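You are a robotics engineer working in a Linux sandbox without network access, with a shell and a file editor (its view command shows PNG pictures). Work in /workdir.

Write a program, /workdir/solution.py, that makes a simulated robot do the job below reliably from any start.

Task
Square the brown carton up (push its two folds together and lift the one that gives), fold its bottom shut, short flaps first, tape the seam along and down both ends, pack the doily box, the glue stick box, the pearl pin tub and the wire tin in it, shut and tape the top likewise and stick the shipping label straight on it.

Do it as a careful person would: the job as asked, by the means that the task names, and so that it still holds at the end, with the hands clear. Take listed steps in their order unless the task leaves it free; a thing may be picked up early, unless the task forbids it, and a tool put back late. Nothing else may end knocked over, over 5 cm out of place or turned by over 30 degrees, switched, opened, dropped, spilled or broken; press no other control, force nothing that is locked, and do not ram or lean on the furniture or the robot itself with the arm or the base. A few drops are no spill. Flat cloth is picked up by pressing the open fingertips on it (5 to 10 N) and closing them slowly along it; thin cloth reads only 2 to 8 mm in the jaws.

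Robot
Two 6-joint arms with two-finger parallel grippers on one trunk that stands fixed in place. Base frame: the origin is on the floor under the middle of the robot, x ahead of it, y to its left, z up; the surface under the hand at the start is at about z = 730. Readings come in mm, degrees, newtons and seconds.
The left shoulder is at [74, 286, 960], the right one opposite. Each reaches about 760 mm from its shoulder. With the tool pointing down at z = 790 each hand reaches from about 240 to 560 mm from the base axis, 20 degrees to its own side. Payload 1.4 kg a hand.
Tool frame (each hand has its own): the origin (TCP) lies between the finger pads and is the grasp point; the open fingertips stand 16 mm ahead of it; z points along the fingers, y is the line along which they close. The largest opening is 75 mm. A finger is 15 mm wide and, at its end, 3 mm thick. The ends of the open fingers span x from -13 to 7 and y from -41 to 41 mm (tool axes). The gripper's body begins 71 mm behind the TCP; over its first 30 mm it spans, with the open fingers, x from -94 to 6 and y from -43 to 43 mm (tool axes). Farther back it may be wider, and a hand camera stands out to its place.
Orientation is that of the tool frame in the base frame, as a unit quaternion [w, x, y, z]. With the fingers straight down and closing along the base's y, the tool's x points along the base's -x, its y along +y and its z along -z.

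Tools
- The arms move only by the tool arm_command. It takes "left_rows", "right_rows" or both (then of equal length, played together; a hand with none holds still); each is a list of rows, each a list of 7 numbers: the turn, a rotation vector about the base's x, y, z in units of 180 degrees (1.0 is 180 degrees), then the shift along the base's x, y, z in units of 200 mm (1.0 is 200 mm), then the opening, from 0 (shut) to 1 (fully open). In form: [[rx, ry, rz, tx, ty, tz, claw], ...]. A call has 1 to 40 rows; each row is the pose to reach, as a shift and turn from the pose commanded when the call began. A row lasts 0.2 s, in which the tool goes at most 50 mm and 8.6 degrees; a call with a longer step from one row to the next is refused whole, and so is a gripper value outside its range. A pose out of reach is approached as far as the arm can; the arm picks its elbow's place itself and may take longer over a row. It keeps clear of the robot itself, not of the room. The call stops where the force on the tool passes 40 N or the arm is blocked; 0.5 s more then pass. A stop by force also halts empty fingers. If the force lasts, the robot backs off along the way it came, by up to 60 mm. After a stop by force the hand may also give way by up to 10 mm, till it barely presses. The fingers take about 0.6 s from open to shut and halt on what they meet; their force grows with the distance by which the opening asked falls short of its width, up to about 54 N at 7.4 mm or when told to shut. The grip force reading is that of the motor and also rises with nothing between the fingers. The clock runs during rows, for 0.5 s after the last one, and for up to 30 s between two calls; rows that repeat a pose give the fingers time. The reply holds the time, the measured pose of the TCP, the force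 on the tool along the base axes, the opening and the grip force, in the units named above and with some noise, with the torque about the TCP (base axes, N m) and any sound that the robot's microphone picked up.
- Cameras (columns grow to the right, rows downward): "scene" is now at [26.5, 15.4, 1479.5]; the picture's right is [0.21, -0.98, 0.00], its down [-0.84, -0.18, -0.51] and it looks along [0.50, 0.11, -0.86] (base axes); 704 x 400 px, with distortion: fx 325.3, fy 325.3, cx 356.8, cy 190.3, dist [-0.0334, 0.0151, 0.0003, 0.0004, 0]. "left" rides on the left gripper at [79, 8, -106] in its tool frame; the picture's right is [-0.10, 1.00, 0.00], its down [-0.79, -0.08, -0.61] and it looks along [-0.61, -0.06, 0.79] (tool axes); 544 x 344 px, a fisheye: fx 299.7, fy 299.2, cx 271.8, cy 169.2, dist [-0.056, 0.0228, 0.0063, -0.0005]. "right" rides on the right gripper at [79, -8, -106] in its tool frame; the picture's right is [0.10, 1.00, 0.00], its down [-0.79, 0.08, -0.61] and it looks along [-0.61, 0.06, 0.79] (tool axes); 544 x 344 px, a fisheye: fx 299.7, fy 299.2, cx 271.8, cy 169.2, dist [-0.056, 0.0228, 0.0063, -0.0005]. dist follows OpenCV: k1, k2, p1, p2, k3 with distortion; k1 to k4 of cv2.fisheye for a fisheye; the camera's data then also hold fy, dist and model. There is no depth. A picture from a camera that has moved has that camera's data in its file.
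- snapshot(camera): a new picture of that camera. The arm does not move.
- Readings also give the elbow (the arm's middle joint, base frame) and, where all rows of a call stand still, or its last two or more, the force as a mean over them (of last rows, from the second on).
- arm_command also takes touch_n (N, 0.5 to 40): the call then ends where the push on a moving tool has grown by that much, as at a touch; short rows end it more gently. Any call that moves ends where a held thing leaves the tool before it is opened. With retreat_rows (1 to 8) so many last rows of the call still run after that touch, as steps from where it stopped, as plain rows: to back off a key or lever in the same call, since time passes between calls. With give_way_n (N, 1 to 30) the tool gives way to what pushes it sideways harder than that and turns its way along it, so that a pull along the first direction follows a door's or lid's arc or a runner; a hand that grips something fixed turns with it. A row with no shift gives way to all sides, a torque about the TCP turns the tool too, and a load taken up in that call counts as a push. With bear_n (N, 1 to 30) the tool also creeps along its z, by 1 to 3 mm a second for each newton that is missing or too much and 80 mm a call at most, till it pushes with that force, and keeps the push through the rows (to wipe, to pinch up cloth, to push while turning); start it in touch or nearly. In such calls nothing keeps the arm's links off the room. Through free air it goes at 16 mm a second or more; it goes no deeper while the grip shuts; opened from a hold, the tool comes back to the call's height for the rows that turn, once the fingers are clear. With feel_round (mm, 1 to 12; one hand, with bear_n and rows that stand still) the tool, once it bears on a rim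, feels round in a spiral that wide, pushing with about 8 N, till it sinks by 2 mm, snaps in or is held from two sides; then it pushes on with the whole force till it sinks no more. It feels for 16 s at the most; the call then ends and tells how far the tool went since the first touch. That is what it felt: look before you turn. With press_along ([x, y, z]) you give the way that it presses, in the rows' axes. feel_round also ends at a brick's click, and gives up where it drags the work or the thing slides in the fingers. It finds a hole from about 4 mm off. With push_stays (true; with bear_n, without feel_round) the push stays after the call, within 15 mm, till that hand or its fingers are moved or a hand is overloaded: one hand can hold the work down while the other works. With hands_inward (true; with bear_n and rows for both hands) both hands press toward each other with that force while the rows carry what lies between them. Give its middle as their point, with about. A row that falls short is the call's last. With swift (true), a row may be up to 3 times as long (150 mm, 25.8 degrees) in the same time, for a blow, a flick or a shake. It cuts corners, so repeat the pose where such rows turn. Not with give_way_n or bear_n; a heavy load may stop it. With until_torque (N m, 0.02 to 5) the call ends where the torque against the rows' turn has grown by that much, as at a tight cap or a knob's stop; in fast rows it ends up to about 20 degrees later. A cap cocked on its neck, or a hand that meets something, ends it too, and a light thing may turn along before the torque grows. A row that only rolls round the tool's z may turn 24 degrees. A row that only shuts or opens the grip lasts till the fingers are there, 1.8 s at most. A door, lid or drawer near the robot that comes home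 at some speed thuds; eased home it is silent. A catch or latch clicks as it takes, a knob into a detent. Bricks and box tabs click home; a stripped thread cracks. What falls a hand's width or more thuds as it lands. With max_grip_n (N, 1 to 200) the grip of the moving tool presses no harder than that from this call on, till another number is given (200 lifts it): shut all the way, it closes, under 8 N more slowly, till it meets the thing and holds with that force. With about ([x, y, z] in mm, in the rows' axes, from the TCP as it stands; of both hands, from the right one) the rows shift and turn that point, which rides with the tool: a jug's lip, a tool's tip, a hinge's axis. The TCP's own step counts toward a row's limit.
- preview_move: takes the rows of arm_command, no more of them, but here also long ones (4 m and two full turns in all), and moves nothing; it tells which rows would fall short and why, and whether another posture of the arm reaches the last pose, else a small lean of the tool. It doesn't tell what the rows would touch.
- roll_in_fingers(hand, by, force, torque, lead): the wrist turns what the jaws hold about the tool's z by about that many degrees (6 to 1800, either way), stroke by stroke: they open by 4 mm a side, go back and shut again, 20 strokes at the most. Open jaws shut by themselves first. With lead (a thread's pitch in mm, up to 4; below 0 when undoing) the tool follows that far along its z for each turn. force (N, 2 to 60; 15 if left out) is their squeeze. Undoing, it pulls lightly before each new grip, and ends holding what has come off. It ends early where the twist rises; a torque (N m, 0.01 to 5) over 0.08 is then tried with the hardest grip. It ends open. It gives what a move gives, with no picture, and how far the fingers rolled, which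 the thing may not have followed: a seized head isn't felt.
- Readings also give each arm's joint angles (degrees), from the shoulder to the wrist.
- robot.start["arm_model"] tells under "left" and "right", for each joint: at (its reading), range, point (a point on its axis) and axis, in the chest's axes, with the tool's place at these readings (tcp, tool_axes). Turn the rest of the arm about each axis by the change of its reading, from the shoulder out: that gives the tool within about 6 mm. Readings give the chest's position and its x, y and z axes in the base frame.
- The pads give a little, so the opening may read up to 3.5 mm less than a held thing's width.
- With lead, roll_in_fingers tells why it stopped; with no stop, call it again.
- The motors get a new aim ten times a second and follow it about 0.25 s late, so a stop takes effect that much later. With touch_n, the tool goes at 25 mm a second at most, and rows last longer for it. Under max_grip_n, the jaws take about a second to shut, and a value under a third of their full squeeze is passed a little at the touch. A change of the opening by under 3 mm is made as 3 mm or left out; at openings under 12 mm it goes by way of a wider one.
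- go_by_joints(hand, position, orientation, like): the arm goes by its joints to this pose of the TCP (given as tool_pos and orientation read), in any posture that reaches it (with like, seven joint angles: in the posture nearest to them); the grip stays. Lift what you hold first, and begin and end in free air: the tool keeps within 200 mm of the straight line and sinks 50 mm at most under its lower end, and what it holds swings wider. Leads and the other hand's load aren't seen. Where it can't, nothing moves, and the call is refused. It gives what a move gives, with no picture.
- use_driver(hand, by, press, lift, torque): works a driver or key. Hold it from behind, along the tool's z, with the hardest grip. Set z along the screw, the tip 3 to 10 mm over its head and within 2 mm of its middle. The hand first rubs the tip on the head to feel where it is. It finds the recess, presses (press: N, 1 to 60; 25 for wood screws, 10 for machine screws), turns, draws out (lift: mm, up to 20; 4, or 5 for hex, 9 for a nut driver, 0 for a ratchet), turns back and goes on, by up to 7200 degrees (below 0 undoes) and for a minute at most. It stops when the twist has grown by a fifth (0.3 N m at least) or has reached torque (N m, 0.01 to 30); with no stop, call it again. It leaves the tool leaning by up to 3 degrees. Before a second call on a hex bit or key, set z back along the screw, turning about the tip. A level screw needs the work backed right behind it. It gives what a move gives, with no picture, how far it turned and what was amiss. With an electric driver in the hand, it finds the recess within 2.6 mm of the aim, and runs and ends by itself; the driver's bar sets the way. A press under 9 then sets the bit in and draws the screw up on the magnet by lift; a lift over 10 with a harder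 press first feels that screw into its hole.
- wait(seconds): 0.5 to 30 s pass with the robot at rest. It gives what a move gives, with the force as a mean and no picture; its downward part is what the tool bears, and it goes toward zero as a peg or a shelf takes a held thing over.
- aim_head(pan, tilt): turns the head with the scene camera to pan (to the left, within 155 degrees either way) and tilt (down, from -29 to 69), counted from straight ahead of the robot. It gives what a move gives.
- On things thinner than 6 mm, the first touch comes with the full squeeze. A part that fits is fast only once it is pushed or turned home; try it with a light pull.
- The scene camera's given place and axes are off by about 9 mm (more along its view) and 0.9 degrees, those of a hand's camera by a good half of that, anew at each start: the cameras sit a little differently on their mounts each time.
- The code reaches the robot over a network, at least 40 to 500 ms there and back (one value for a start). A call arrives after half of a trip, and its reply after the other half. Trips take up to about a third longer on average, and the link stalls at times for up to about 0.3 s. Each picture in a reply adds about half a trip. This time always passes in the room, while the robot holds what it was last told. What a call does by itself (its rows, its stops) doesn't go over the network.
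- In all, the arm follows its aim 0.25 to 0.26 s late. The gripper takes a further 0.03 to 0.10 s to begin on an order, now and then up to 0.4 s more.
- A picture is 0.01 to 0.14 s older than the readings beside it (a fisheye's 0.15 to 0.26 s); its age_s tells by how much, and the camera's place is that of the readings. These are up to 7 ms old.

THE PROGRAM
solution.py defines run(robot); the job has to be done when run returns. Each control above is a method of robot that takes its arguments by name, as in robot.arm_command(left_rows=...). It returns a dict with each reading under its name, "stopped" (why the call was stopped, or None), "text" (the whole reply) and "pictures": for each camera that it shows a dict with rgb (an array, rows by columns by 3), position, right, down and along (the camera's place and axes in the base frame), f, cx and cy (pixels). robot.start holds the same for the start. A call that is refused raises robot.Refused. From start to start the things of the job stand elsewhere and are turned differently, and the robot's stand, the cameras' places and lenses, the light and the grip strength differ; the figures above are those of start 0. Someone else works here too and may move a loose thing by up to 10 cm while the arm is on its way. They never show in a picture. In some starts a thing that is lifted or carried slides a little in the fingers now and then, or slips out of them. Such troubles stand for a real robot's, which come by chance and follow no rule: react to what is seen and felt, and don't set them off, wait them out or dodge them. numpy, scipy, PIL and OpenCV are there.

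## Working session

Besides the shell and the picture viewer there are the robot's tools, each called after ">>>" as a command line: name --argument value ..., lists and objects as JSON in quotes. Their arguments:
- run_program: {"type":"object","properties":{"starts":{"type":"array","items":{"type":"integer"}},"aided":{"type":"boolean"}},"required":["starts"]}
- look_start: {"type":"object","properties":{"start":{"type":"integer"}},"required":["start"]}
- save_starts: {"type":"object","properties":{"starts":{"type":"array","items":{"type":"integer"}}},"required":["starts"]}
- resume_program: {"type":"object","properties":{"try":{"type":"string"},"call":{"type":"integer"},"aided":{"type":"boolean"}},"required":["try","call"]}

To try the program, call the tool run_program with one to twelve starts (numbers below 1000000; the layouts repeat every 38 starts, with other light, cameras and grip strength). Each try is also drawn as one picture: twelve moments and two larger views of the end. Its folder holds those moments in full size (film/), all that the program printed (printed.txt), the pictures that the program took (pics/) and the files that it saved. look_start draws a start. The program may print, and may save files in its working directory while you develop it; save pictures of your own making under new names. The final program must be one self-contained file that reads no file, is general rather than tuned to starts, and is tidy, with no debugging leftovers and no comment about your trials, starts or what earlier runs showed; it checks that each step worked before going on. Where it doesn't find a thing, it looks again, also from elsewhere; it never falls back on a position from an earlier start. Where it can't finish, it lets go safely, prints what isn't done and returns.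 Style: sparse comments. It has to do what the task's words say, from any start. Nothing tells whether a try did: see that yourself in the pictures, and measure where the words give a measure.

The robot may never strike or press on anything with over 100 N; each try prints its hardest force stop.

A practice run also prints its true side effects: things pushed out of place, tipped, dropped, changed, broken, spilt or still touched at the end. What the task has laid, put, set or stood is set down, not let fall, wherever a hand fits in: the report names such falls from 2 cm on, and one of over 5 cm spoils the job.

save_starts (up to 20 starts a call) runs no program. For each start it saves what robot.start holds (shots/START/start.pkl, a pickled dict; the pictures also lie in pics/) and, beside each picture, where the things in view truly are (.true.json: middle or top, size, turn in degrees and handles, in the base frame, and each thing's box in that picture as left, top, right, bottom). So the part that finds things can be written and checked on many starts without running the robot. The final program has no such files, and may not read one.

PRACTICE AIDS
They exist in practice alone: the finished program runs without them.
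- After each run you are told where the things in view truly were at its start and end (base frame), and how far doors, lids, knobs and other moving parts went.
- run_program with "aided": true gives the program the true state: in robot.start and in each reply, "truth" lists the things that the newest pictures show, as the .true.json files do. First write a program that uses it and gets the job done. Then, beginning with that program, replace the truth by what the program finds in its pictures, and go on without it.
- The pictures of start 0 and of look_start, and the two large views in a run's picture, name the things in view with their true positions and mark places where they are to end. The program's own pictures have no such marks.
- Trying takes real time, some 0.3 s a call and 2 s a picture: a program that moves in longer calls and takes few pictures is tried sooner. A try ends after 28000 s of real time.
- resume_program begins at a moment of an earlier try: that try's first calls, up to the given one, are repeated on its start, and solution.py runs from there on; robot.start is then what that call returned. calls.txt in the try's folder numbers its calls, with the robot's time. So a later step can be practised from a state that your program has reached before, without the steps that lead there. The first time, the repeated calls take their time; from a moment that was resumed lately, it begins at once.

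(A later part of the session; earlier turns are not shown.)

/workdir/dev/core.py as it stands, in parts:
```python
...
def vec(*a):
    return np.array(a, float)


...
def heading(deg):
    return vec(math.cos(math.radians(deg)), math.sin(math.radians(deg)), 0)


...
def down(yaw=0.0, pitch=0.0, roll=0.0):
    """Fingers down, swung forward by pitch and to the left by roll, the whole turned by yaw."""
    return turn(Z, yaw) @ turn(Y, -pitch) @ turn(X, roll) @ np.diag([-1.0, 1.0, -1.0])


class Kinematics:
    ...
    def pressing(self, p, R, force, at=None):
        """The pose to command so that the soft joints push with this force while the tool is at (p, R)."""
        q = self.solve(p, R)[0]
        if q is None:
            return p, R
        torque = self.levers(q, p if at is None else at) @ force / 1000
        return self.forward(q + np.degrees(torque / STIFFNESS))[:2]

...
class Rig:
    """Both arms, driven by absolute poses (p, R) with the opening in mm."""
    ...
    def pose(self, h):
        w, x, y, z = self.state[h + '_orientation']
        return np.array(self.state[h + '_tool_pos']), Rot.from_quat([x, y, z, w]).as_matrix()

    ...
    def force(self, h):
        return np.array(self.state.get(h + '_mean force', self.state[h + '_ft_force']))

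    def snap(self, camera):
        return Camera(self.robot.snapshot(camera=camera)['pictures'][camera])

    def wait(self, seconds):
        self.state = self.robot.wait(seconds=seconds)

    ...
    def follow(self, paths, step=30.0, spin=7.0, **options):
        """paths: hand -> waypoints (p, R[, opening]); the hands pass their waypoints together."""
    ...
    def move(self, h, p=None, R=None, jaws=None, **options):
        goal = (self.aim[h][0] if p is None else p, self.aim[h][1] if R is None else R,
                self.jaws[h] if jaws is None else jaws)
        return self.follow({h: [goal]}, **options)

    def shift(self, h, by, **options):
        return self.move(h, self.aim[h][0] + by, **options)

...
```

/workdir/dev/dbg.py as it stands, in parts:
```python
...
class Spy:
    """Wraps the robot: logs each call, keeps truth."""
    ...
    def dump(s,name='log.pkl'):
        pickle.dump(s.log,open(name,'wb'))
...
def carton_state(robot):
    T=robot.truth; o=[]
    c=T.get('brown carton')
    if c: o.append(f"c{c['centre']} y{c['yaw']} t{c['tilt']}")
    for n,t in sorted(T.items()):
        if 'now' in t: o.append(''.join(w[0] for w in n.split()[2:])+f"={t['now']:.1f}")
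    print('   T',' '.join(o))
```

```bash
cd /workdir; cat solution.py; cat dev/montage.py; cat shots/2/pics/000_scene.true.json | head -c 5000
```

```text
import sys; sys.path.insert(0,'/workdir/dev')
from dbg import *
def run(robot):
    robot=Spy(robot); g=Rig(robot); robot.quiet=True
    c=vec(386,0,730); u=heading(-88); v=np.cross(Z,u)
    RL=down(2,0,-40); RR=down(2,0,45)
    a=g.pose('left')[0]; b=g.pose('right')[0]
    g.aim['left']=g.kin['left'].pressing(a,RL,u*20-Z*2); g.aim['right']=g.kin['right'].pressing(b,RR,-u*20)
    g.snap('scene')
    W=lambda: robot.truth['brown carton right wall']['now']
    def rep(t): print(t,g.pose('left')[0],g.force('left'),g.pose('right')[0],g.force('right'),W(),robot.truth['brown carton']['centre'],robot.truth['brown carton']['tilt'])
    rad=lambda th: u*math.cos(math.radians(th))+Z*math.sin(math.radians(th))
    hinge=b-140*rad(10.7)
    def arc(t0,t1,F=8):
        ts=np.linspace(t0,t1,int(abs(t1-t0)/4)+2)[1:]
        g.follow({'left':[g.kin['left'].pressing(a,RL,u*F*max(0.3,math.cos(math.radians(t)))-Z*2) for t in ts],'right':[g.kin['right'].pressing(hinge+140*rad(t),RR,-rad(t)*F) for t in ts]})
        rep(t1)
    arc(10.7,30); arc(30,60); arc(60,90)
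    g.follow({'left':[(a-u*20+Z*10,RL),(a-u*60+Z*70,RL),(a-u*150+Z*150,RL)]})
    rep('left away')
    for top in (120,150):
        g.follow({'right':[g.kin['right'].pressing(hinge+140*rad(t),RR,-Z*3) for t in np.arange(90,top+1,5)]})
        rep(top)
        g.snap('scene')
        g.wait(3)
        for t in np.arange(top-10,39,-10):
            g.move('right',hinge+138*rad(t)+u*4,RR,step=8); rep(('back',int(t)))
            if W()>t+12: break
        g.snap('scene')
        g.follow({'right':[(hinge+136*rad(x),RR) for x in np.arange(t,91,5)]}); rep(90)
    robot.dump()
#!/usr/bin/env python3
"""montage.py run_dir [names...] [-s scale] [-c cols] [-o out] [-r x0,y0,x1,y1]"""
import sys,glob,os,cv2,numpy as np,argparse
ap=argparse.ArgumentParser(); ap.add_argument('run'); ap.add_argument('names',nargs='*')
ap.add_argument('-s',type=float,default=1); ap.add_argument('-c',type=int,default=2); ap.add_argument('-o',default='/workdir/tmp/a.png'); ap.add_argument('-r',default=None)
a=ap.parse_args()
run=sorted(glob.glob(f'/workdir/runs/{a.run}*'))[-1] if a.run!='last' else sorted(glob.glob('/workdir/runs/*'),key=os.path.getmtime)[-1]
fs=[]
for n in a.names or ['*']:
    fs+=sorted(glob.glob(f'{run}/pics/*{n}*.png'.replace('**','*').replace('**','*')) if not n.startswith('/') else glob.glob(run+n))
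fs=[f for f in fs if not os.path.basename(f).startswith('000') or '000' in a.names]
ims=[]
for f in fs:
    im=cv2.imread(f)
    if a.r and im.shape[1]!=544:
        x0,y0,x1,y1=map(int,a.r.split(',')); im=im[y0:y1,x0:x1]
    im=cv2.resize(im,None,fx=a.s,fy=a.s,interpolation=cv2.INTER_CUBIC if a.s>1 else cv2.INTER_AREA)
    cv2.putText(im,os.path.basename(f)[:-4],(3,14),0,0.5,(0,0,255),1); ims.append(im)
H=max(i.shape[0] for i in ims); W=max(i.shape[1] for i in ims)
rows=(len(ims)+a.c-1)//a.c
m=np.zeros((rows*H,a.c*W,3),np.uint8)
for k,i in enumerate(ims): m[k//a.c*H:k//a.c*H+i.shape[0],k%a.c*W:k%a.c*W+i.shape[1]]=i
cv2.imwrite(a.o,m); print(run,len(ims),m.shape)
{"time_s": 0.0, "things": [{"name": "brown carton", "centre": [386.0, 0.0, 732.0], "size": [200.0, 91.0, 4.0], "yaw": -88.0, "tilt": 0, "foot_top_z": [730.0, 733.0]}, {"name": "doily box", "centre": [496.0, 194.0, 746.0], "size": [105.0, 54.0, 32.0], "yaw": -64.0, "tilt": 0, "foot_top_z": [730.0, 762.0], "box": [272, 176, 320, 211]}, {"name": "brown carton inside", "top": [347.0, -1.0, 803.0], "size": [188.0, 128.0], "yaw": -88.0}, {"name": "glue stick box", "centre": [346.0, 247.0, 741.0], "size": [108.0, 40.0, 22.0], "yaw": -36.0, "tilt": 0, "foot_top_z": [730.0, 752.0], "box": [235, 224, 284, 270]}, {"name": "pearl pin tub", "centre": [630.0, -142.0, 747.0], "size": [52.0, 52.0, 35.0], "yaw": 127.0, "tilt": 0, "foot_top_z": [730.0, 765.0], "box": [420, 151, 441, 173]}, {"name": "wire tin", "centre": [788.0, -315.0, 743.0], "size": [51.0, 51.0, 26.0], "yaw": 159.0, "tilt": 0, "foot_top_z": [730.0, 756.0], "box": [479, 117, 499, 136]}, {"name": "shipping label", "centre": [539.0, 330.0, 805.0], "size": [76.0, 114.0, 0.0], "yaw": -91.0, "tilt": 0, "foot_top_z": [804.0, 806.0], "box": [219, 140, 263, 181]}, {"name":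 "doily ruffle", "centre": [202.0, 558.0, 769.0], "size": [51.0, 50.0, 63.0], "yaw": -16.0, "tilt": 0, "foot_top_z": [738.0, 801.0], "box": [73, 272, 101, 297]}, {"name": "doily ruffle", "centre": [285.0, 574.0, 769.0], "size": [51.0, 50.0, 63.0], "yaw": 31.0, "tilt": 0, "foot_top_z": [738.0, 801.0], "box": [86, 236, 114, 257]}, {"name": "doily ruffle", "centre": [186.0, 643.0, 769.0], "size": [51.0, 50.0, 63.0], "yaw": -157.0, "tilt": 0, "foot_top_z": [738.0, 801.0], "box": [44, 276, 59, 290]}, {"name": "doily ruffle", "centre": [268.0, 659.0, 769.0], "size": [51.0, 50.0, 63.0], "yaw": -110.0, "tilt": 0, "foot_top_z": [738.0, 801.0], "box": [45, 238, 73, 260]}, {"name": "ribbon bow", "centre": [390.0, 595.0, 762.0], "size": [66.0, 79.0, 47.0], "yaw": 101.0, "tilt": 0, "foot_top_z": [739.0, 786.0], "box": [97, 191, 134, 226]}, {"name": "teal tape gun", "centre": [497.0, -400.0, 759.0], "size": [307.0, 125.0, 58.0], "yaw": 16.0, "tilt": 0, "foot_top_z": [730.0, 788.0], "handles": [[412.0, -442.0, 759.0]], "box": [503, 155, 582, 275]}, {"name": "pick board", "centre": [277.0, 617.0, 743.0], "size": [172.0, 252.0, 26.0], "yaw": -79.0, "tilt": 0, "foot_top_z": [730.0, 756.0], "box": [43, 203, 147, 314]}, {"name": "doily ruffle", "centre": [351.0, 675.0, 769.0], "size": [51.0, 50.0, 63.0], "yaw": -63.0, "tilt": 0, "foot_top_z": [738.0, 801.0], "box": [60, 211, 82, 225]}, {"name": "brown carton right bottom flap", "centre": [315.0, -173.0, 734.0], "handles": [[287.0, -151.0, 733.0]], "moves": "turns", "axis": [-0.03, 1.0, -0.03], "pivot": [350.0, -171.0, 734.0], "now": -0.0, "shut_open": [90.0, 0.0]}]}
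```

View /workdir/start0/pics/000_scene.png

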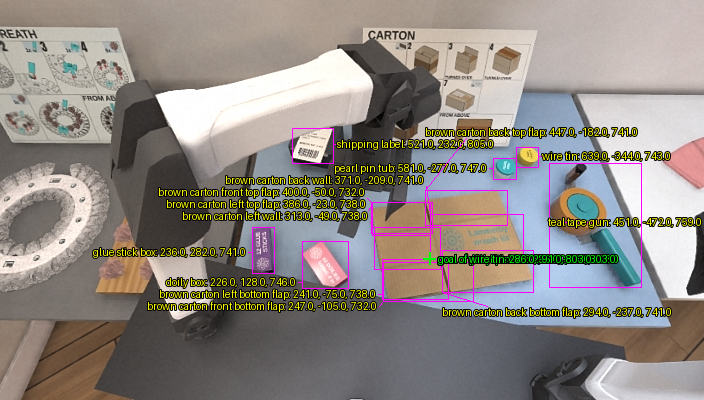

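```bash
cd /workdir; ls runs/014_start2 runs/014_start2/film | head -40; head -20 runs/014_start2/calls.txt | cut -c1-150; tail -3 runs/014_start2/calls.txt | cut -c1-150; cat runs/012_start2/printed.txt | cut -c1-220 | head -40; ls runs/012_start2
```

```text
runs/014_start2:
calls.txt
film
film.png
log.pkl
pics
printed.txt
solution.py

runs/014_start2/film:
00_15s.png
01_17s.png
02_23s.png
03_33s.png
04_39s.png
05_44s.png
06_50s.png
07_50s.png
08_55s.png
09_66s.png
10_68s.png
11_71s.png
1 4.2 s arm_command
2 6.4 s arm_command
3 8.6 s arm_command
4 8.8 s snapshot
5 11.1 s arm_command
6 11.9 s arm_command
7 13.0 s arm_command
8 14.1 s arm_command
9 15.3 s arm_command
10 16.7 s arm_command
11 16.9 s snapshot
12 18.8 s arm_command
13 21.0 s arm_command
14 23.3 s arm_command
15 25.7 s arm_command
16 27.8 s arm_command
17 28.0 s snapshot
18 31.7 s wait
19 33.2 s arm_command
20 34.6 s arm_command
41 68.0 s arm_command
42 68.1 s snapshot
43 70.6 s arm_command
  #2 arm_ {'touch_n': 6} L [380.6 123.6 739.6] F[1.2 0.3 0.9] o0.0 g41.1  stopped in row 8 (left hand): touch [line] 
  #3 arm_ {'touch_n': 6} R [ 393.9 -269.3  745.8] F[ 0.4 -1.1 -0.1] o0.0 g42.8  stopped in row 8 (right hand): touch [line] 
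   T c[386.0, 0.0, 732.0] y-88.0 t0 btf=0.0 bw=178.0 fbf=0.0 ftf=0.0 lbf=0.0 ltf=0.0 lw=2.0 rbf=-0.0 rtf=-0.0 rw=2.0
('contact', 0, 4) [379.6 109.5 739.1] [-1.1  5.2  2.6] [ 394.6 -253.7  752.1] [ 1.4 -3.4 -0.3] 2.0 [385.0, -2.0, 732.0]
12 [379.1 106.3 740. ] [-0.7 11.4  1.1] [ 395.1 -252.8  754.7] [  0.  -10.9   0.5] 2.6 [386.0, -3.0, 732.0]
12 [377.8 104.5 739.6] [ 0.1 13.1  3.9] [ 395.8 -252.9  766.8] [  1.4 -11.8  -1.5] 7.4 [386.0, -5.0, 732.0]
20 [375.2 101.8 740.5] [-0.1 18.1  1.7] [ 395.7 -252.   774.6] [  0.1 -17.3   1.6] 10.7 [386.0, -6.0, 732.0]
calls.txt
film
film.png
log.pkl
pics
printed.txt
solution.py
```

```bash
cd /workdir; cat >> dev/dbg.py <<'EOF'

def begin(robot, ck=None):
    """ck: 'run/name' of a checkpoint saved by mark()"""
    import glob
    robot=Spy(robot); g=Rig(robot); extra={}
    if ck:
        run,name=ck.split('/')
        d=pickle.load(open(glob.glob(f'/workdir/runs/{run}_*')[0]+f'/ck_{name}.pkl','rb'))
        g.aim,g.jaws,robot.n,extra=d['aim'],d['jaws'],d['n'],d['extra']
        robot.truth={**d['truth'],**robot.truth}
    return robot,g,extra
def mark(g,name,**extra):
    pickle.dump(dict(aim=g.aim,jaws=g.jaws,n=g.robot.n,extra=extra,truth=g.robot.truth),open(f'ck_{name}.pkl','wb'))
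    print('CK',name,'call',g.robot.n)
EOF
cat > solution.py <<'EOF'
import sys; sys.path.insert(0,'/workdir/dev')
from dbg import *
def run(robot):
    robot,g,_=begin(robot); robot.quiet=True; robot.n=10
    c=vec(386,0,730); u=heading(-88); v=np.cross(Z,u)
    RL=down(2,0,-40); RR=down(2,0,45)
    a=g.pose('left')[0]; b=g.pose('right')[0]
    g.aim['left']=g.kin['left'].pressing(a,RL,u*20-Z*2); g.aim['right']=g.kin['right'].pressing(b,RR,-u*20)
    g.snap('scene')
    W=lambda: robot.truth['brown carton right wall']['now']
    def rep(t): print(t,g.pose('left')[0],g.force('left'),g.pose('right')[0],g.force('right'),W(),robot.truth['brown carton']['centre'],robot.truth['brown carton']['tilt'])
    rad=lambda th: u*math.cos(math.radians(th))+Z*math.sin(math.radians(th))
    hinge=b-140*rad(10.7)
    def arc(t0,t1,F=10):
        ts=np.linspace(t0,t1,int(abs(t1-t0)/4)+2)[1:]
        f=lambda t: F*(rad(t*0.6))
        g.follow({'left':[g.kin['left'].pressing(a,RL,u*np.dot(f(t),u)-Z*2) for t in ts],'right':[g.kin['right'].pressing(hinge+140*rad(t),RR,-f(t)) for t in ts]})
        rep(t1)
    arc(10.7,30,14); arc(30,60,8); arc(60,90,5)
    g.follow({'left':[(a-u*20+Z*10,RL),(a-u*60+Z*70,RL),(a-u*170+Z*170,RL)]})
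    rep('left away')
    mark(g,'at90',hinge=hinge)
    for top in (110,130,150):
        g.follow({'right':[g.kin['right'].pressing(hinge+140*rad(t),RR,-Z*3) for t in np.arange(top-15,top+1,5)]})
        rep(top)
    g.snap('scene')
    g.wait(3)
    for t in np.arange(top-10,39,-10):
        g.move('right',hinge+140*rad(t)+rad(t-90)*4,RR,step=8); rep(('back',int(t)))
        if W()>t+12: break
    g.shift('right',Z*40+u*40)
    for k in range(3):
        g.wait(5); rep('rest')
    g.snap('scene')
EOF
```

```text
(no output)
```

>>> resume_program --try "runs/012_start2" --call 10 --aided true

```text
start 2: the program ran to its end; ended at 65 s after 24 calls; force stops 0; side effects: none; picture: runs/015_start2/film.png
truly, at the start (base frame, mm): brown carton middle [386.0, 0.0, 732.0], turned -88.0 degrees; doily box middle [496.0, 194.0, 746.0], turned -64.0 degrees; brown carton inside top [347.0, -1.0, 803.0], turned -88.0 degrees; glue stick box middle [346.0, 247.0, 741.0], turned -36.0 degrees; pearl pin tub middle [630.0, -142.0, 747.0], turned 127.0 degrees; wire tin middle [788.0, -315.0, 743.0], turned 159.0 degrees; shipping label middle [539.0, 330.0, 805.0], turned -91.0 degrees; doily ruffle middle [202.0, 558.0, 769.0], turned -16.0 degrees; doily ruffle middle [285.0, 574.0, 769.0], turned 31.0 degrees; doily ruffle middle [186.0, 643.0, 769.0], turned -157.0 degrees; doily ruffle middle [268.0, 659.0, 769.0], turned -110.0 degrees; ribbon bow middle [390.0, 595.0, 762.0], turned 101.0 degrees; teal tape gun middle [497.0, -400.0, 759.0], turned 16.0 degrees; pick board middle [277.0, 617.0, 743.0], turned -79.0 degrees; doily ruffle middle [351.0, 675.0, 769.0], turned -63.0 degrees; brown carton right bottom flap middle [315.0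, -173.0, 734.0], turned to -0.0 degrees (shut 90.0, open 0.0)
truly, at the end (base frame, mm): brown carton middle [385.0, -4.0, 732.0], turned -87.0 degrees; doily box middle [503.0, 200.0, 746.0], turned -57.0 degrees; brown carton inside top [346.0, -6.0, 803.0], turned -87.0 degrees; glue stick box middle [346.0, 247.0, 741.0], turned -36.0 degrees; pearl pin tub middle [630.0, -142.0, 747.0], turned 127.0 degrees; wire tin middle [788.0, -315.0, 743.0], turned 159.0 degrees; shipping label middle [539.0, 330.0, 805.0], turned -91.0 degrees; brown carton right wall middle [390.0, -118.0, 802.0], turned to 80.0 degrees (shut 90.0, open 0.0); brown carton right bottom flap middle [313.0, -122.0, 802.0], turned to -0.0 degrees (shut 90.0, open 0.0); brown carton right top flap middle [468.0, -115.0, 802.0], turned to -0.0 degrees (shut 90.0, open 0.0); brown carton back wall middle [386.0, -29.0, 873.0], turned to 100.0 degrees (shut 90.0, open 0.0); brown carton back bottom flap middle [305.0, -32.0, 873.0], turned to 0.0 degrees (shut 90.0, open 0.0); brown carton back top flap middle [468.0, -25.0, 873.0], turned to 0.0 degrees (shut 90.0, open 0.0); brown carton left wall middle [381.0, 85.0, 803.0], turned to 80.0 degrees (shut 90.0, open 0.0); brown carton left top flap middle [459.0, 88.0, 803.0], turned to 0.2 degrees (shut 90.0, open 0.0); brown carton left bottom flap middle [304.0, 82.0, 803.0], turned to -0.0 degrees (shut 90.0, open 0.0)
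truly, parts that move: brown carton right bottom flap turns from 90 (shut) to 0 (open) degrees: -0 at the start, -0 to -0 on the way, -0 at the end; brown carton left wall turns from 90 (shut) to 0 (open) degrees: 10.7 at the start, 10.7 to 135.1 on the way, 80 at the end; brown carton right wall turns from 90 (shut) to 0 (open) degrees: 10.7 at the start, 10.7 to 135.1 on the way, 80 at the end; brown carton left bottom flap turns from 90 (shut) to 0 (open) degrees: 0 at the start, 0 to 0 on the way, -0 at the end; brown carton back wall turns from 90 (shut) to 0 (open) degrees: 169.3 at the start, 45 to 169.3 on the way, 100 at the end; brown carton left top flap turns from 90 (shut) to 0 (open) degrees: 0 at the start, 0 to 0.2 on the way, 0.2 at the end; brown carton front bottom flap turns from 90 (shut) to 0 (open) degrees: 0 at the start, 0 to 0.1 on the way, 0.1 at the end; brown carton back bottom flap turns from 90 (shut) to 0 (open) degrees: 0 at the start, 0 to 0 on the way, 0 at the end
30 [376.5 102.6 740. ] [-0.2  9.7  2.5] [ 395.6 -240.3  813. ] [  2.1 -11.4   1.6] 27.3 [386.0, -7.0, 732.0] 0
60 [377.  103.7 739.3] [0.8 6.7 4.9] [ 392.5 -185.   869.8] [-0.4 -6.1  6.3] 61.5 [386.0, -7.0, 732.0] 0
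90 [377.1 104.  739.2] [-0.6  3.8  2. ] [ 388.2 -114.4  890.1] [ 2.9 -1.5  4.2] 92.4 [386.0, -8.0, 733.0] 1
left away [374.5 275.5 908.8] [-0.8 -0.1 -1.4] [ 388.  -113.9  890.1] [ 1.2 -1.1  4.8] 91.7 [386.0, -8.0, 732.0] 0
CK at90 call 15
110 [374.6 275.5 908.9] [-0.5  0.4 -0.1] [385.8 -67.5 881.9] [0.3 0.  3.6] 111.3 [386.0, -8.0, 732.0] 0
130 [374.7 275.6 908.9] [-0.6  0.   0.3] [385.1 -25.7 857.9] [-1.   0.2  4.5] 131.6 [386.0, -8.0, 732.0] 0
150 [374.7 275.6 908.9] [-0.7 -0.2  0. ] [383.   14.8 847.3] [  1.  -10.   23.9] 135.1 [387.0, 26.0, 732.0] 0
('back', 140) [374.8 275.6 909. ] [-1.1  0.8 -0.4] [384.7  -3.9 852.5] [1.1 2.8 3.1] 135.0 [385.0, 9.0, 732.0] 0
('back', 130) [374.8 275.6 909. ] [-0.5  0.  -0.1] [384.8 -26.8 862.5] [ 1.4 -0.1  0.7] 129.4 [385.0, -4.0, 732.0] 0
('back', 120) [374.8 275.6 909. ] [ 0.6 -0.4 -0.7] [385.8 -46.6 874.8] [-0.4  0.9  1. ] 119.8 [385.0, -4.0, 732.0] 0
('back', 110) [374.8 275.6 909. ] [0.6 0.3 0.1] [386.2 -68.9 884.3] [1.2 1.  1.8] 109.9 [385.0, -4.0, 732.0] 0
('back', 100) [374.8 275.6 909. ] [-0.1 -0.6 -0.3] [386.4 -92.4 889.7] [-0.2  0.8  0.8] 100.0 [385.0, -4.0, 732.0] 0
('back', 90) [374.8 275.6 909. ] [ 0.2  0.8 -0.6] [ 387.1 -118.2  890.7] [ 0.4 -0.4  2.3] 89.5 [385.0, -4.0, 732.0] 0
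('back', 80) [374.8 275.6 909. ] [ 0.   0.7 -0.5] [ 388.6 -143.9  886.4] [-0.2  0.5  0.4] 80.0 [385.0, -4.0, 732.0] 0
('back', 70) [374.8 275.6 909. ] [ 0.2  0.5 -0.3] [ 390.9 -167.6  880.7] [-0.5 -0.4  0.4] 80.0 [385.0, -4.0, 732.0] 0
('back', 60) [374.8 275.6 909. ] [-0.2 -0.1  0.2] [ 392.1 -187.7  866.8] [-2.3  0.9  0.9] 80.0 [385.0, -4.0, 732.0] 0
rest [374.8 275.6 909. ] [-0.2 -0.1 -0.1] [ 392.1 -229.   904.3] [ 0.3 -0.1 -0.7] 80.0 [385.0, -4.0, 732.0] 0
rest [374.8 275.6 909. ] [-0.1 -0.1 -0.1] [ 392.2 -229.   904.4] [ 0.4 -0.2 -0.5] 80.0 [385.0, -4.0, 732.0] 0
rest [374.8 275.6 909. ] [ 0.1 -0.1 -0. ] [ 392.2 -229.   904.5] [ 0.4 -0.1 -0.3] 80.0 [385.0, -4.0, 732.0] 0
```

```bash
cd /workdir; cat > solution.py <<'EOF'
import sys; sys.path.insert(0,'/workdir/dev')
from dbg import *
def run(robot):
    robot,g,ex=begin(robot,'015/at90'); robot.quiet=True
    hinge=ex['hinge']
    c=vec(386,-8,730); u=heading(-87); v=np.cross(Z,u)
    RR=down(2,0,45)
    g.snap('scene')
    W=lambda n='right wall': robot.truth['brown carton '+n]['now']
    def rep(t): print(t,g.pose('right')[0],g.force('right'),end=''); carton_state(robot)
    rad=lambda th: u*math.cos(math.radians(th))+Z*math.sin(math.radians(th))
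    g.follow({'right':[g.kin['right'].pressing(hinge+140*rad(t),RR,-Z*3) for t in np.arange(95,133,4)]})
    rep('top'); g.wait(10); rep('held')
    g.follow({'right':[(hinge+140*rad(t)+rad(t-90)*4,RR) for t in np.arange(125,60,-5)]})
    g.shift('right',Z*50+u*30); rep('free')
    mark(g,'squared')
    R=down(-20,40,0); R=down(15,40,0)
    h=c-v*45.5+Z*(873.5-730)+u*25+Z*12
    fl=lambda a,r=50: h+r*(-v*math.cos(math.radians(a))-Z*math.sin(math.radians(a)))+(Z*math.cos(math.radians(a))-v*math.sin(math.radians(a)))*4+ (-v*14)
    g.move('right',fl(-40),R); g.snap('scene')
    for top in (45,90,110,130):
        g.follow({'right':[(fl(a),R) for a in np.linspace(-20,top,12)]}); rep(('push',top))
        g.snap('scene')
        g.follow({'right':[(fl(a),R) for a in np.linspace(top,-20,12)]}); rep(('back',top))
    g.wait(20); rep('rest')
EOF
```

```text
(no output)
```

>>> resume_program --try "runs/015_start2" --call 15 --aided true

```text
start 2: the program ran to its end; ended at 92 s after 20 calls; force stops 0; side effects: none; picture: runs/016_start2/film.png
truly, at the start (base frame, mm): brown carton middle [386.0, 0.0, 732.0], turned -88.0 degrees; doily box middle [496.0, 194.0, 746.0], turned -64.0 degrees; brown carton inside top [347.0, -1.0, 803.0], turned -88.0 degrees; glue stick box middle [346.0, 247.0, 741.0], turned -36.0 degrees; pearl pin tub middle [630.0, -142.0, 747.0], turned 127.0 degrees; wire tin middle [788.0, -315.0, 743.0], turned 159.0 degrees; shipping label middle [539.0, 330.0, 805.0], turned -91.0 degrees; doily ruffle middle [202.0, 558.0, 769.0], turned -16.0 degrees; doily ruffle middle [285.0, 574.0, 769.0], turned 31.0 degrees; doily ruffle middle [186.0, 643.0, 769.0], turned -157.0 degrees; doily ruffle middle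 [268.0, 659.0, 769.0], turned -110.0 degrees; ribbon bow middle [390.0, 595.0, 762.0], turned 101.0 degrees; teal tape gun middle [497.0, -400.0, 759.0], turned 16.0 degrees; pick board middle [277.0, 617.0, 743.0], turned -79.0 degrees; doily ruffle middle [351.0, 675.0, 769.0], turned -63.0 degrees; brown carton right bottom flap middle [315.0, -173.0, 734.0], turned to -0.0 degrees (shut 90.0, open 0.0)
truly, at the end (base frame, mm): brown carton middle [513.0, 16.0, 732.0], turned -107.0 degrees; doily box middle [496.0, 194.0, 746.0], turned -64.0 degrees; brown carton inside top [475.0, 27.0, 803.0], turned -107.0 degrees; glue stick box middle [346.0, 247.0, 741.0], turned -36.0 degrees; pearl pin tub middle [630.0, -142.0, 747.0], turned 127.0 degrees; wire tin middle [788.0, -315.0, 743.0], turned 159.0 degrees; shipping label middle [539.0, 330.0, 805.0], turned -91.0 degrees; brown carton back bottom flap middle [419.0, -17.0, 862.0], turned to 1.3 degrees (shut 90.0, open 0.0); brown carton right bottom flap middle [402.0, -88.0, 796.0], turned to -1.1 degrees (shut 90.0, open 0.0); brown carton back wall middle [497.0, -40.0, 863.0], turned to 114.8 degrees (shut 90.0, open 0.0); brown carton left bottom flap middle [460.0, 108.0, 798.0], turned to 0.0 degrees (shut 90.0, open 0.0); brown carton right wall middle [476.0, -109.0, 796.0], turned to 65.2 degrees (shut 90.0, open 0.0); brown carton front bottom flap middle [435.0, 39.0, 733.0], turned to 1.3 degrees (shut 90.0, open 0.0); label feeder middle [565.0, 330.0, 767.0], turned -91.0 degrees; brown carton left wall middle [534.0, 86.0, 798.0], turned to 65.2 degrees (shut 90.0, open 0.0); brown carton back top flap middle [575.0, -63.0, 863.0], turned to 0.0 degrees (shut 90.0, open 0.0)
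truly, parts that move: brown carton right bottom flap turns from 90 (shut) to 0 (open) degrees: -0 at the start, -1.4 to -0 on the way, -1.1 at the end; brown carton left wall turns from 90 (shut) to 0 (open) degrees: 10.7 at the start, 10.7 to 132.9 on the way, 65.2 at the end; brown carton right wall turns from 90 (shut) to 0 (open) degrees: 10.7 at the start, 10.7 to 132.9 on the way, 65.2 at the end; brown carton left bottom flap turns from 90 (shut) to 0 (open) degrees: 0 at the start, 0 to 0 on the way, 0 at the end; brown carton back wall turns from 90 (shut) to 0 (open) degrees: 169.3 at the start, 47.1 to 169.3 on the way, 114.8 at the end; brown carton left top flap turns from 90 (shut) to 0 (open) degrees: 0 at the start, 0 to 0 on the way, -0 at the end; brown carton front bottom flap turns from 90 (shut) to 0 (open) degrees: 0 at the start, 0 to 1.4 on the way, 1.3 at the end; brown carton back bottom flap turns from 90 (shut) to 0 (open) degrees: 0 at the start, 0 to 4.6 on the way, 1.3 at the end
top [383.3 -23.7 856.2] [-1.8 -0.1  3.8]   T c[386.0, -8.0, 732.0] y-87.0 t0 bbf=0.0 btf=0.0 bw=47.3 fbf=0.0 ftf=0.0 lbf=0.0 ltf=0.0 lw=132.7 rbf=-0.0 rtf=-0.0 rw=132.7
held [383.4 -23.6 856.1] [-1.3  0.7  2.9]   T c[386.0, -8.0, 732.0] y-87.0 t0 bbf=0.0 btf=0.0 bw=47.1 fbf=0.0 ftf=0.0 lbf=0.0 ltf=0.0 lw=132.9 rbf=-0.0 rtf=-0.0 rw=132.9
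free [ 391.2 -209.   919.2] [ 1.1 -0.3 -1.2]   T c[386.0, -9.0, 732.0] y-87.0 t0 bbf=0.0 btf=0.0 bw=113.3 fbf=0.0 ftf=0.0 lbf=0.0 ltf=-0.0 lw=66.7 rbf=-0.0 rtf=-0.0 rw=66.7
CK squared call 20
('push', 45) [288.7 -42.7 853.5] [-1.6 -0.5  2. ]   T c[409.0, 15.0, 733.0] y-96.0 t1 bbf=4.6 btf=0.0 bw=133.2 fbf=1.4 ftf=0.0 lbf=-0.0 ltf=-0.0 lw=46.8 rbf=-1.4 rtf=-0.0 rw=46.8
('back', 45) [280.8 -41.  903.8] [ 0.  -0.4 -1.3]   T c[409.0, 15.0, 732.0] y-96.0 t0 bbf=1.6 btf=0.0 bw=119.3 fbf=1.3 ftf=0.0 lbf=0.0 ltf=-0.0 lw=60.7 rbf=-1.4 rtf=-0.0 rw=60.7
('push', 90) [322.2 -40.5 835.1] [-2.5 -1.4  0.7]   T c[485.0, 16.0, 732.0] y-114.0 t0 bbf=4.0 btf=0.0 bw=143.9 fbf=1.3 ftf=0.0 lbf=0.0 ltf=-0.0 lw=36.1 rbf=-1.4 rtf=-0.0 rw=36.1
('back', 90) [280.4 -40.5 905.1] [-0.3 -0.5 -0.8]   T c[483.0, 17.0, 732.0] y-113.0 t0 bbf=1.6 btf=0.0 bw=122.4 fbf=1.3 ftf=0.0 lbf=0.0 ltf=-0.0 lw=36.1 rbf=-1.1 rtf=-0.0 rw=57.6
('push', 110) [338.7 -39.2 837.1] [-2.2 -1.5  0.9]   T c[503.0, 17.0, 732.0] y-109.0 t0 bbf=1.7 btf=0.0 bw=118.2 fbf=1.3 ftf=0.0 lbf=0.0 ltf=-0.0 lw=61.8 rbf=-1.1 rtf=-0.0 rw=61.8
('back', 110) [279.4 -42.4 903.7] [ 0.   0.8 -0.7]   T c[503.0, 17.0, 732.0] y-109.0 t0 bbf=1.6 btf=0.0 bw=118.2 fbf=1.3 ftf=0.0 lbf=0.0 ltf=-0.0 lw=61.8 rbf=-1.1 rtf=-0.0 rw=61.8
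('push', 130) [354.7 -38.6 841.9] [-1.  -2.1 -0.3]   T c[513.0, 16.0, 732.0] y-107.0 t0 bbf=1.3 btf=0.0 bw=114.8 fbf=1.3 ftf=0.0 lbf=0.0 ltf=-0.0 lw=65.2 rbf=-1.1 rtf=-0.0 rw=65.2
('back', 130) [280.9 -42.4 904.1] [-0.8  0.5 -2.2]   T c[513.0, 16.0, 732.0] y-107.0 t0 bbf=1.3 btf=0.0 bw=114.8 fbf=1.3 ftf=0.0 lbf=0.0 ltf=-0.0 lw=65.2 rbf=-1.1 rtf=-0.0 rw=65.2
rest [281.  -42.  904.8] [-0.1  0.3 -0.5]   T c[513.0, 16.0, 732.0] y-107.0 t0 bbf=1.3 btf=0.0 bw=114.8 fbf=1.3 ftf=0.0 lbf=0.0 ltf=-0.0 lw=65.2 rbf=-1.1 rtf=-0.0 rw=65.2
```

```bash
cd /workdir; for r in runs/00*; do echo $r $(ls $r/pics | grep png | tr '\n' ' '); done; ls -la tmp
```

```text
runs/003_start2 000_left.png 000_right.png 000_scene.png
runs/004_start2 000_left.png 000_right.png 000_scene.png 002_right.png 004_right.png 006_right.png 009_left.png
runs/005_start2 000_left.png 000_right.png 000_scene.png 001_scene.png 004_right.png 008_right.png 011_right.png 015_right.png 018_right.png 022_right.png 026_right.png 029_right.png
runs/006_start2 000_left.png 000_right.png 000_scene.png 006_scene.png 007_left.png 008_right.png 011_scene.png 012_left.png 013_right.png
runs/007_start2 000_left.png 000_right.png 000_scene.png 008_scene.png 010_scene.png 012_scene.png 014_scene.png 016_scene.png 018_scene.png 020_scene.png 022_scene.png 025_scene.png
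runs/008_start2 000_left.png 000_right.png 000_scene.png 008_scene.png 018_scene.png 019_left.png 020_right.png
runs/009_start2 000_left.png 000_right.png 000_scene.png 005_scene.png 017_left.png 018_right.png 019_scene.png 047_scene.png
total 12016
drwxr-xr-x 2 agent agent    4096 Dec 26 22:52 .
drwxr-xr-x 8 agent agent    4096 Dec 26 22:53 ..
-rw-r--r-- 1 agent agent  971095 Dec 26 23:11 a.png
-rw-r--r-- 1 agent agent 3337510 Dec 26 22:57 m0.png
-rw-r--r-- 1 agent agent 3014454 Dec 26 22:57 m1.png
-rw-r--r-- 1 agent agent 2481799 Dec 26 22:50 m2.png
-rw-r--r-- 1 agent agent 1270681 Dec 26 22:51 poster.png
-rw-r--r-- 1 agent agent 1209033 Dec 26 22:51 tab.png
```

```bash
cd /workdir; python3 dev/montage.py 005 004_right 008_right 011_right 015_right 018_right 022_right -c 3 -s 1
```

```text
/workdir/runs/005_start2 6 (688, 1632, 3)
```

View /workdir/tmp/a.png

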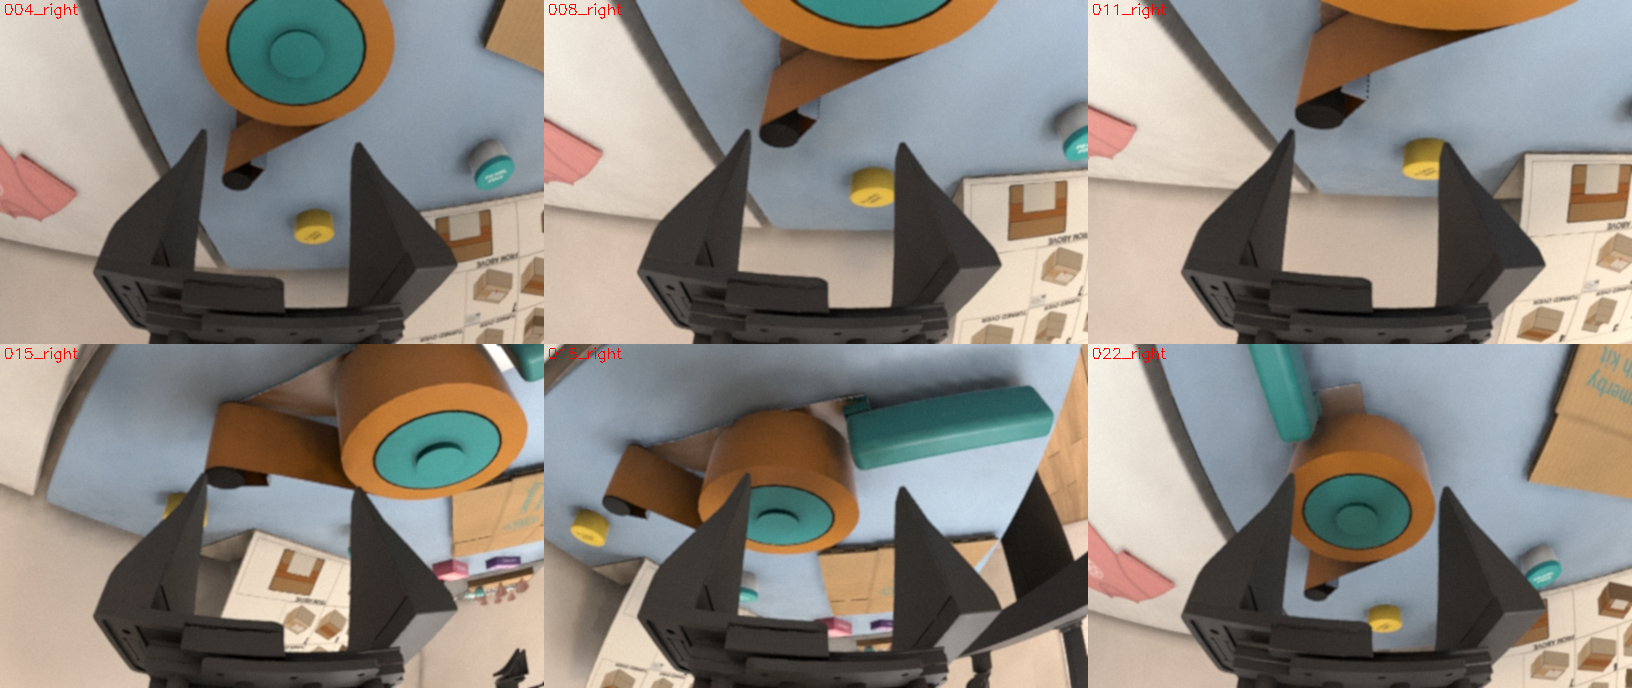

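View /workdir/tmp/poster.png

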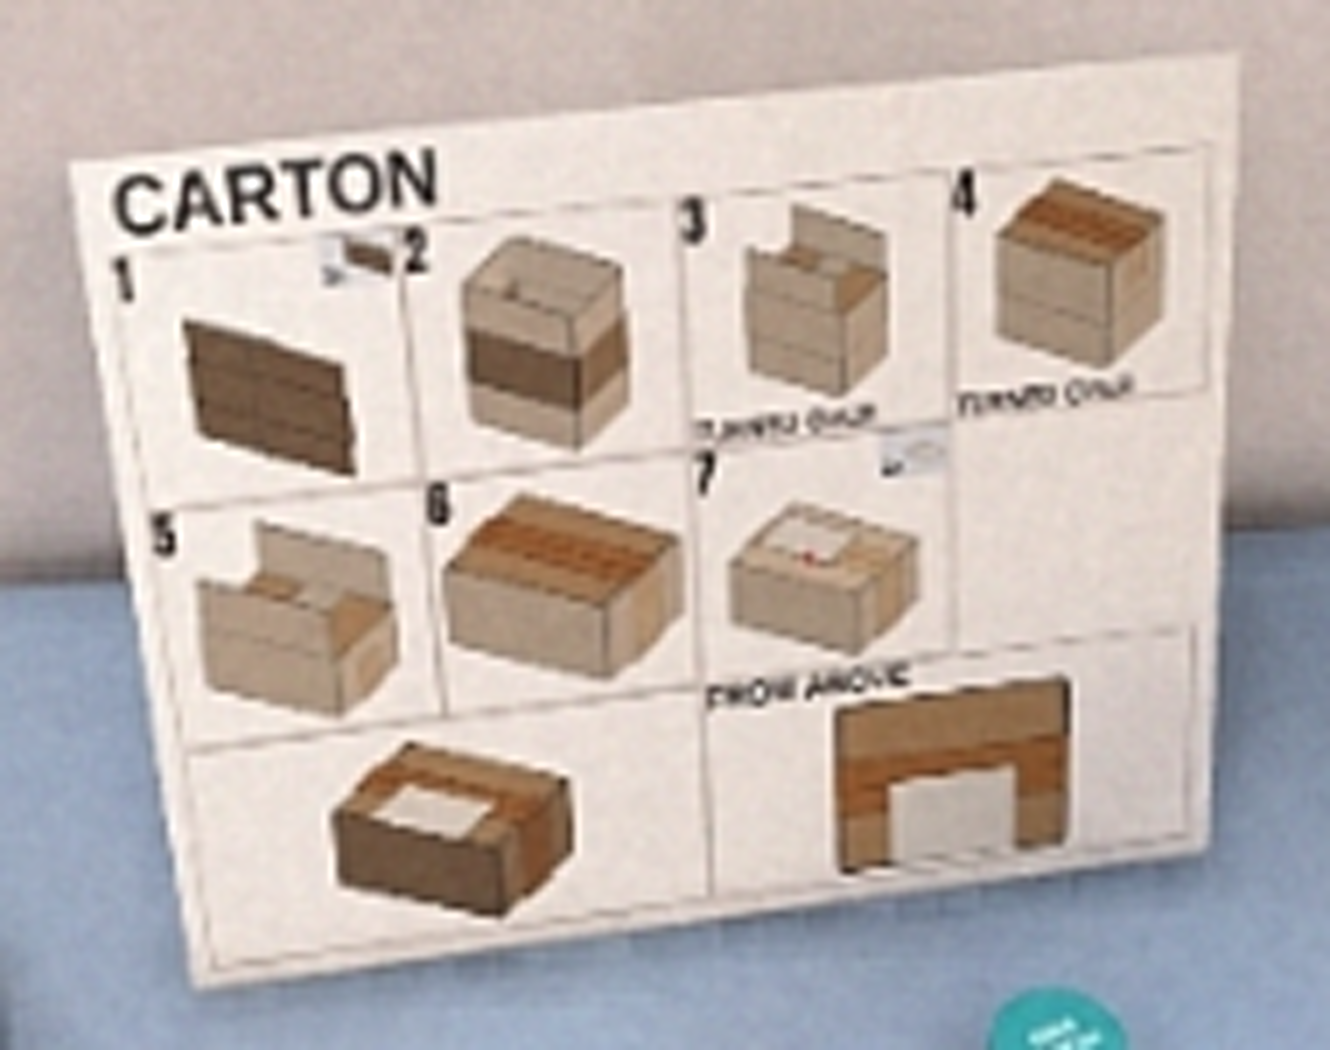

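```bash
cd /workdir; cat > dev/overlay.py <<'EOF'
import sys; sys.path.insert(0,'/workdir/dev')
from dbg import *
S=1.0
im=np.full((900,1300,3),255,np.uint8)
P=lambda p:(int((650-p[1])*S),int((900-p[0])*S))
for x in range(0,900,100): cv2.line(im,P((x,650)),P((x,-650)),(220,220,220),1); cv2.putText(im,str(x),P((x,650)),0,0.4,(0,0,0))
for y in range(-600,700,100): cv2.line(im,P((0,y)),P((900,y)),(220,220,220),1); cv2.putText(im,str(y),P((10,y)),0,0.4,(0,0,0))
def rect(c,yaw,a0,a1,b0,b1,col):
    u=heading(yaw); v=np.cross(Z,u)
    cv2.polylines(im,[np.array([P(c+u*a+v*b) for a,b in((a0,b0),(a1,b0),(a1,b1),(a0,b1))])],True,col,1,cv2.LINE_AA)
for s in range(38):
    T={}
    for c in('scene','left','right'):
        for t in json.load(open(f'shots/{s}/pics/000_{c}.true.json'))['things']: T[t['name']]=t
    row=f'{s:2d}'
    for n,col in (('brown carton',(60,120,160)),('doily box',(180,100,255)),('glue stick box',(160,0,120)),('pearl pin tub',(160,160,0)),('wire tin',(0,200,220)),('shipping label',(0,0,0)),('teal tape gun',(0,160,0))):
        if n not in T: row+=' -'*6; continue
        t=T[n]; c=np.array(t['centre']); a,b=t['size'][:2]
        row+=f" |{c[0]:4.0f},{c[1]:4.0f}"+(f",{t['yaw']:4.0f}" if 'tub' not in n and 'tin' not in n else '')
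        if n=='brown carton': rect(c,t['yaw'],-100,240,-113,113,col)
        elif 'tub' in n or 'tin' in n: cv2.circle(im,P(c),26,col,1)
        else: rect(c,t['yaw'],-a/2,a/2,-b/2,b/2,col)
    print(row)
cv2.imwrite('tmp/a.png',im)
EOF
python3 dev/overlay.py
```

```text
 0 | 324, -78, -70 | 226, 128,-132 | 236, 282,  23 | 581,-277 | 639,-344 | 521, 232, -92 | 451,-472,  24
 1 | 374, -62, -79 | 421, 171,  13 | 384, 356,  84 | 769,-385 | 683,-338 | 549, 273, -90 | 507,-485,  21
 2 | 386,   0, -88 | 496, 194, -64 | 346, 247, -36 | 630,-142 | 788,-315 | 539, 330, -91 | 497,-400,  16
 3 - - - - - - | 642,  86, -51 | 723, 376,-149 | 433,-229 | 445,-408 | 781, 204,-135 | 215,-301, -24
 4 | 386,-143, -83 | 390,  85, -10 | 331, 309, 155 | 602,-252 | 658,-312 | 562, 288, -84 | 474,-450,  20
 5 | 319, -80, -51 | 430, 112, -31 | 284, 119,-145 | 593,-295 | 653,-371 | 567, 284,-113 | 436,-485,  21
 6 | 428,-118, -79 | 341, 159,  22 | 407, 292, -25 | 703,-320 | 748,-397 | 580, 295,-113 | 497,-482,  16
 7 | 306,-113, -93 | 319, 128,  50 | 334, 320,   7 | 527,-245 | 618,-343 | 496, 265, -85 | 436,-485,  21
 8 | 356, -30, -43 | 326, 211,   2 | 340, 405, -35 | 587,-252 | 712,-293 | 474, 318, -86 | 430,-409,  22
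 9 | 330, -93, -61 | 431, 116,-151 | 339, 202, 131 | 576,-238 | 581,-337 | 546, 307,-126 | 436,-485,  21
10 | 352, -16, -63 | 326, 185, 142 | 262, 298,-101 | 581,-236 | 682,-313 | 494, 233, -94 | 485,-448,  21
11 | 304,   9, -79 | 423, 225, -44 | 331, 340,   8 | 543,-206 | 677,-305 | 479, 343, -90 | 436,-415,  21
12 | 352, -94, -71 | 457, 192,  98 | 370, 343, -96 | 611,-205 | 634,-303 | 537, 329,-108 | 435,-413,  18
13 | 412, -67, -62 | 299, 249, -45 | 485, 130, -23 | 684,-189 | 700,-291 | 604, 332, -95 - - - - - -
14 | 391,  30,-103 | 601, 160, 122 | 646, 314, 145 | 481,-271 | 466,-406 | 776, 184,-132 | 216,-301, -22
15 | 344, -55, -79 | 384, 159, -24 | 213, 169,-135 | 554,-174 | 647,-262 | 553, 342, -74 | 436,-399,  25
16 | 391, -15, -64 | 280, 210, -43 | 380, 414, -90 | 664,-210 | 773,-369 | 484, 299, -97 | 507,-414,  17
17 | 326, -56, -95 | 404, 209, 165 | 352, 323,  35 | 585,-191 | 650,-298 | 537, 341,-106 | 426,-393,  20
18 | 345,-151, -86 | 376,  83,  55 | 221, 193,  18 | 570,-269 | 655,-322 | 506, 264, -94 - - - - - -
19 | 333, -49, -96 | 438, 147, 127 | 331, 259,  36 | 561,-150 | 648,-288 | 457, 318, -87 | 439,-407,  23
20 | 318, -67, -84 | 411, 161, 153 | 276, 283, 136 | 564,-211 | 662,-318 | 543, 318, -90 | 431,-415,  19
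21 | 339, -26, -79 | 356, 159, -53 | 365, 272, -28 | 614,-276 | 708,-323 | 514, 308, -90 | 471,-450,  21
22 | 304, -62, -79 | 412, 103, -50 | 332, 221,  30 | 600,-338 | 537,-290 | 479, 273, -90 | 436,-485,  21
23 | 404,-105, -61 | 442, 174,  41 | 270, 258,  13 | 640,-212 | 676,-320 | 546, 273, -73 - - - - - -
24 | 342, -72, -60 | 477, 101,-173 | 312, 208, 116 | 567,-272 | 630,-340 | 488, 291,-117 | 444,-456,  17
25 | 410, -97, -79 | 505, 123,  43 | 398, 264,  -5 | 648,-321 | 765,-383 | 585, 237, -90 | 542,-521,  21
26 | 389,   5, -64 | 395, 240, -17 | 474, 403,-164 | 652,-204 | 779,-335 | 593, 317, -88 | 513,-411,  22
27 | 370,-140, -46 | 255, 150,  28 | 290, 306,-171 | 640,-212 | 660,-338 | 576, 304,-101 | 471,-450,  21
28 | 342, -32, -81 | 269, 211, 115 | 493, 204, -40 | 698,-347 | 560,-187 | 562, 346,-103 | 449,-402,  19
29 | 281,  27, -70 | 400, 227,  68 | 227, 381,  26 | 546,-166 | 660,-282 | 500, 349, -70 | 406,-374,  28
30 | 395,-155, -84 | 451, 204,  25 | 444,  51,  54 | 577,-211 | 680,-352 | 649, 278,-116 - - - - - -
31 | 317,   5, -68 | 319, 233, -16 | 342, 420, -10 | 580,-155 | 561,-241 | 493, 332, -81 | 436,-415,  21
32 | 306,  61, -82 | 437, 261, 166 | 296, 402,  -3 | 534, -91 | 616,-209 | 527, 411, -93 | 440,-343,  15
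33 | 312, -11,-103 | 418, 181, -30 | 312, 272, 128 | 550,-273 | 639,-374 | 563, 295,-100 | 436,-485,  21
34 | 304, -42, -91 | 317, 188,  38 | 257, 385,  52 | 527, -98 | 637,-257 | 512, 351, -84 | 411,-377,  25
35 | 431, -73, -81 | 439, 168, -38 | 353, 294, 138 | 680,-191 | 763,-317 | 593, 283, -83 | 538,-452,  23
36 | 304,   9, -79 | 443, 191, 102 | 357, 405,-164 | 540,-205 | 612,-267 | 479, 343, -90 | 436,-415,  21
37 | 374, -62, -79 | 461, 132, -40 | 486, 372,  38 | 612,-283 | 753,-391 | 549, 273, -90 | 507,-485,  21
```

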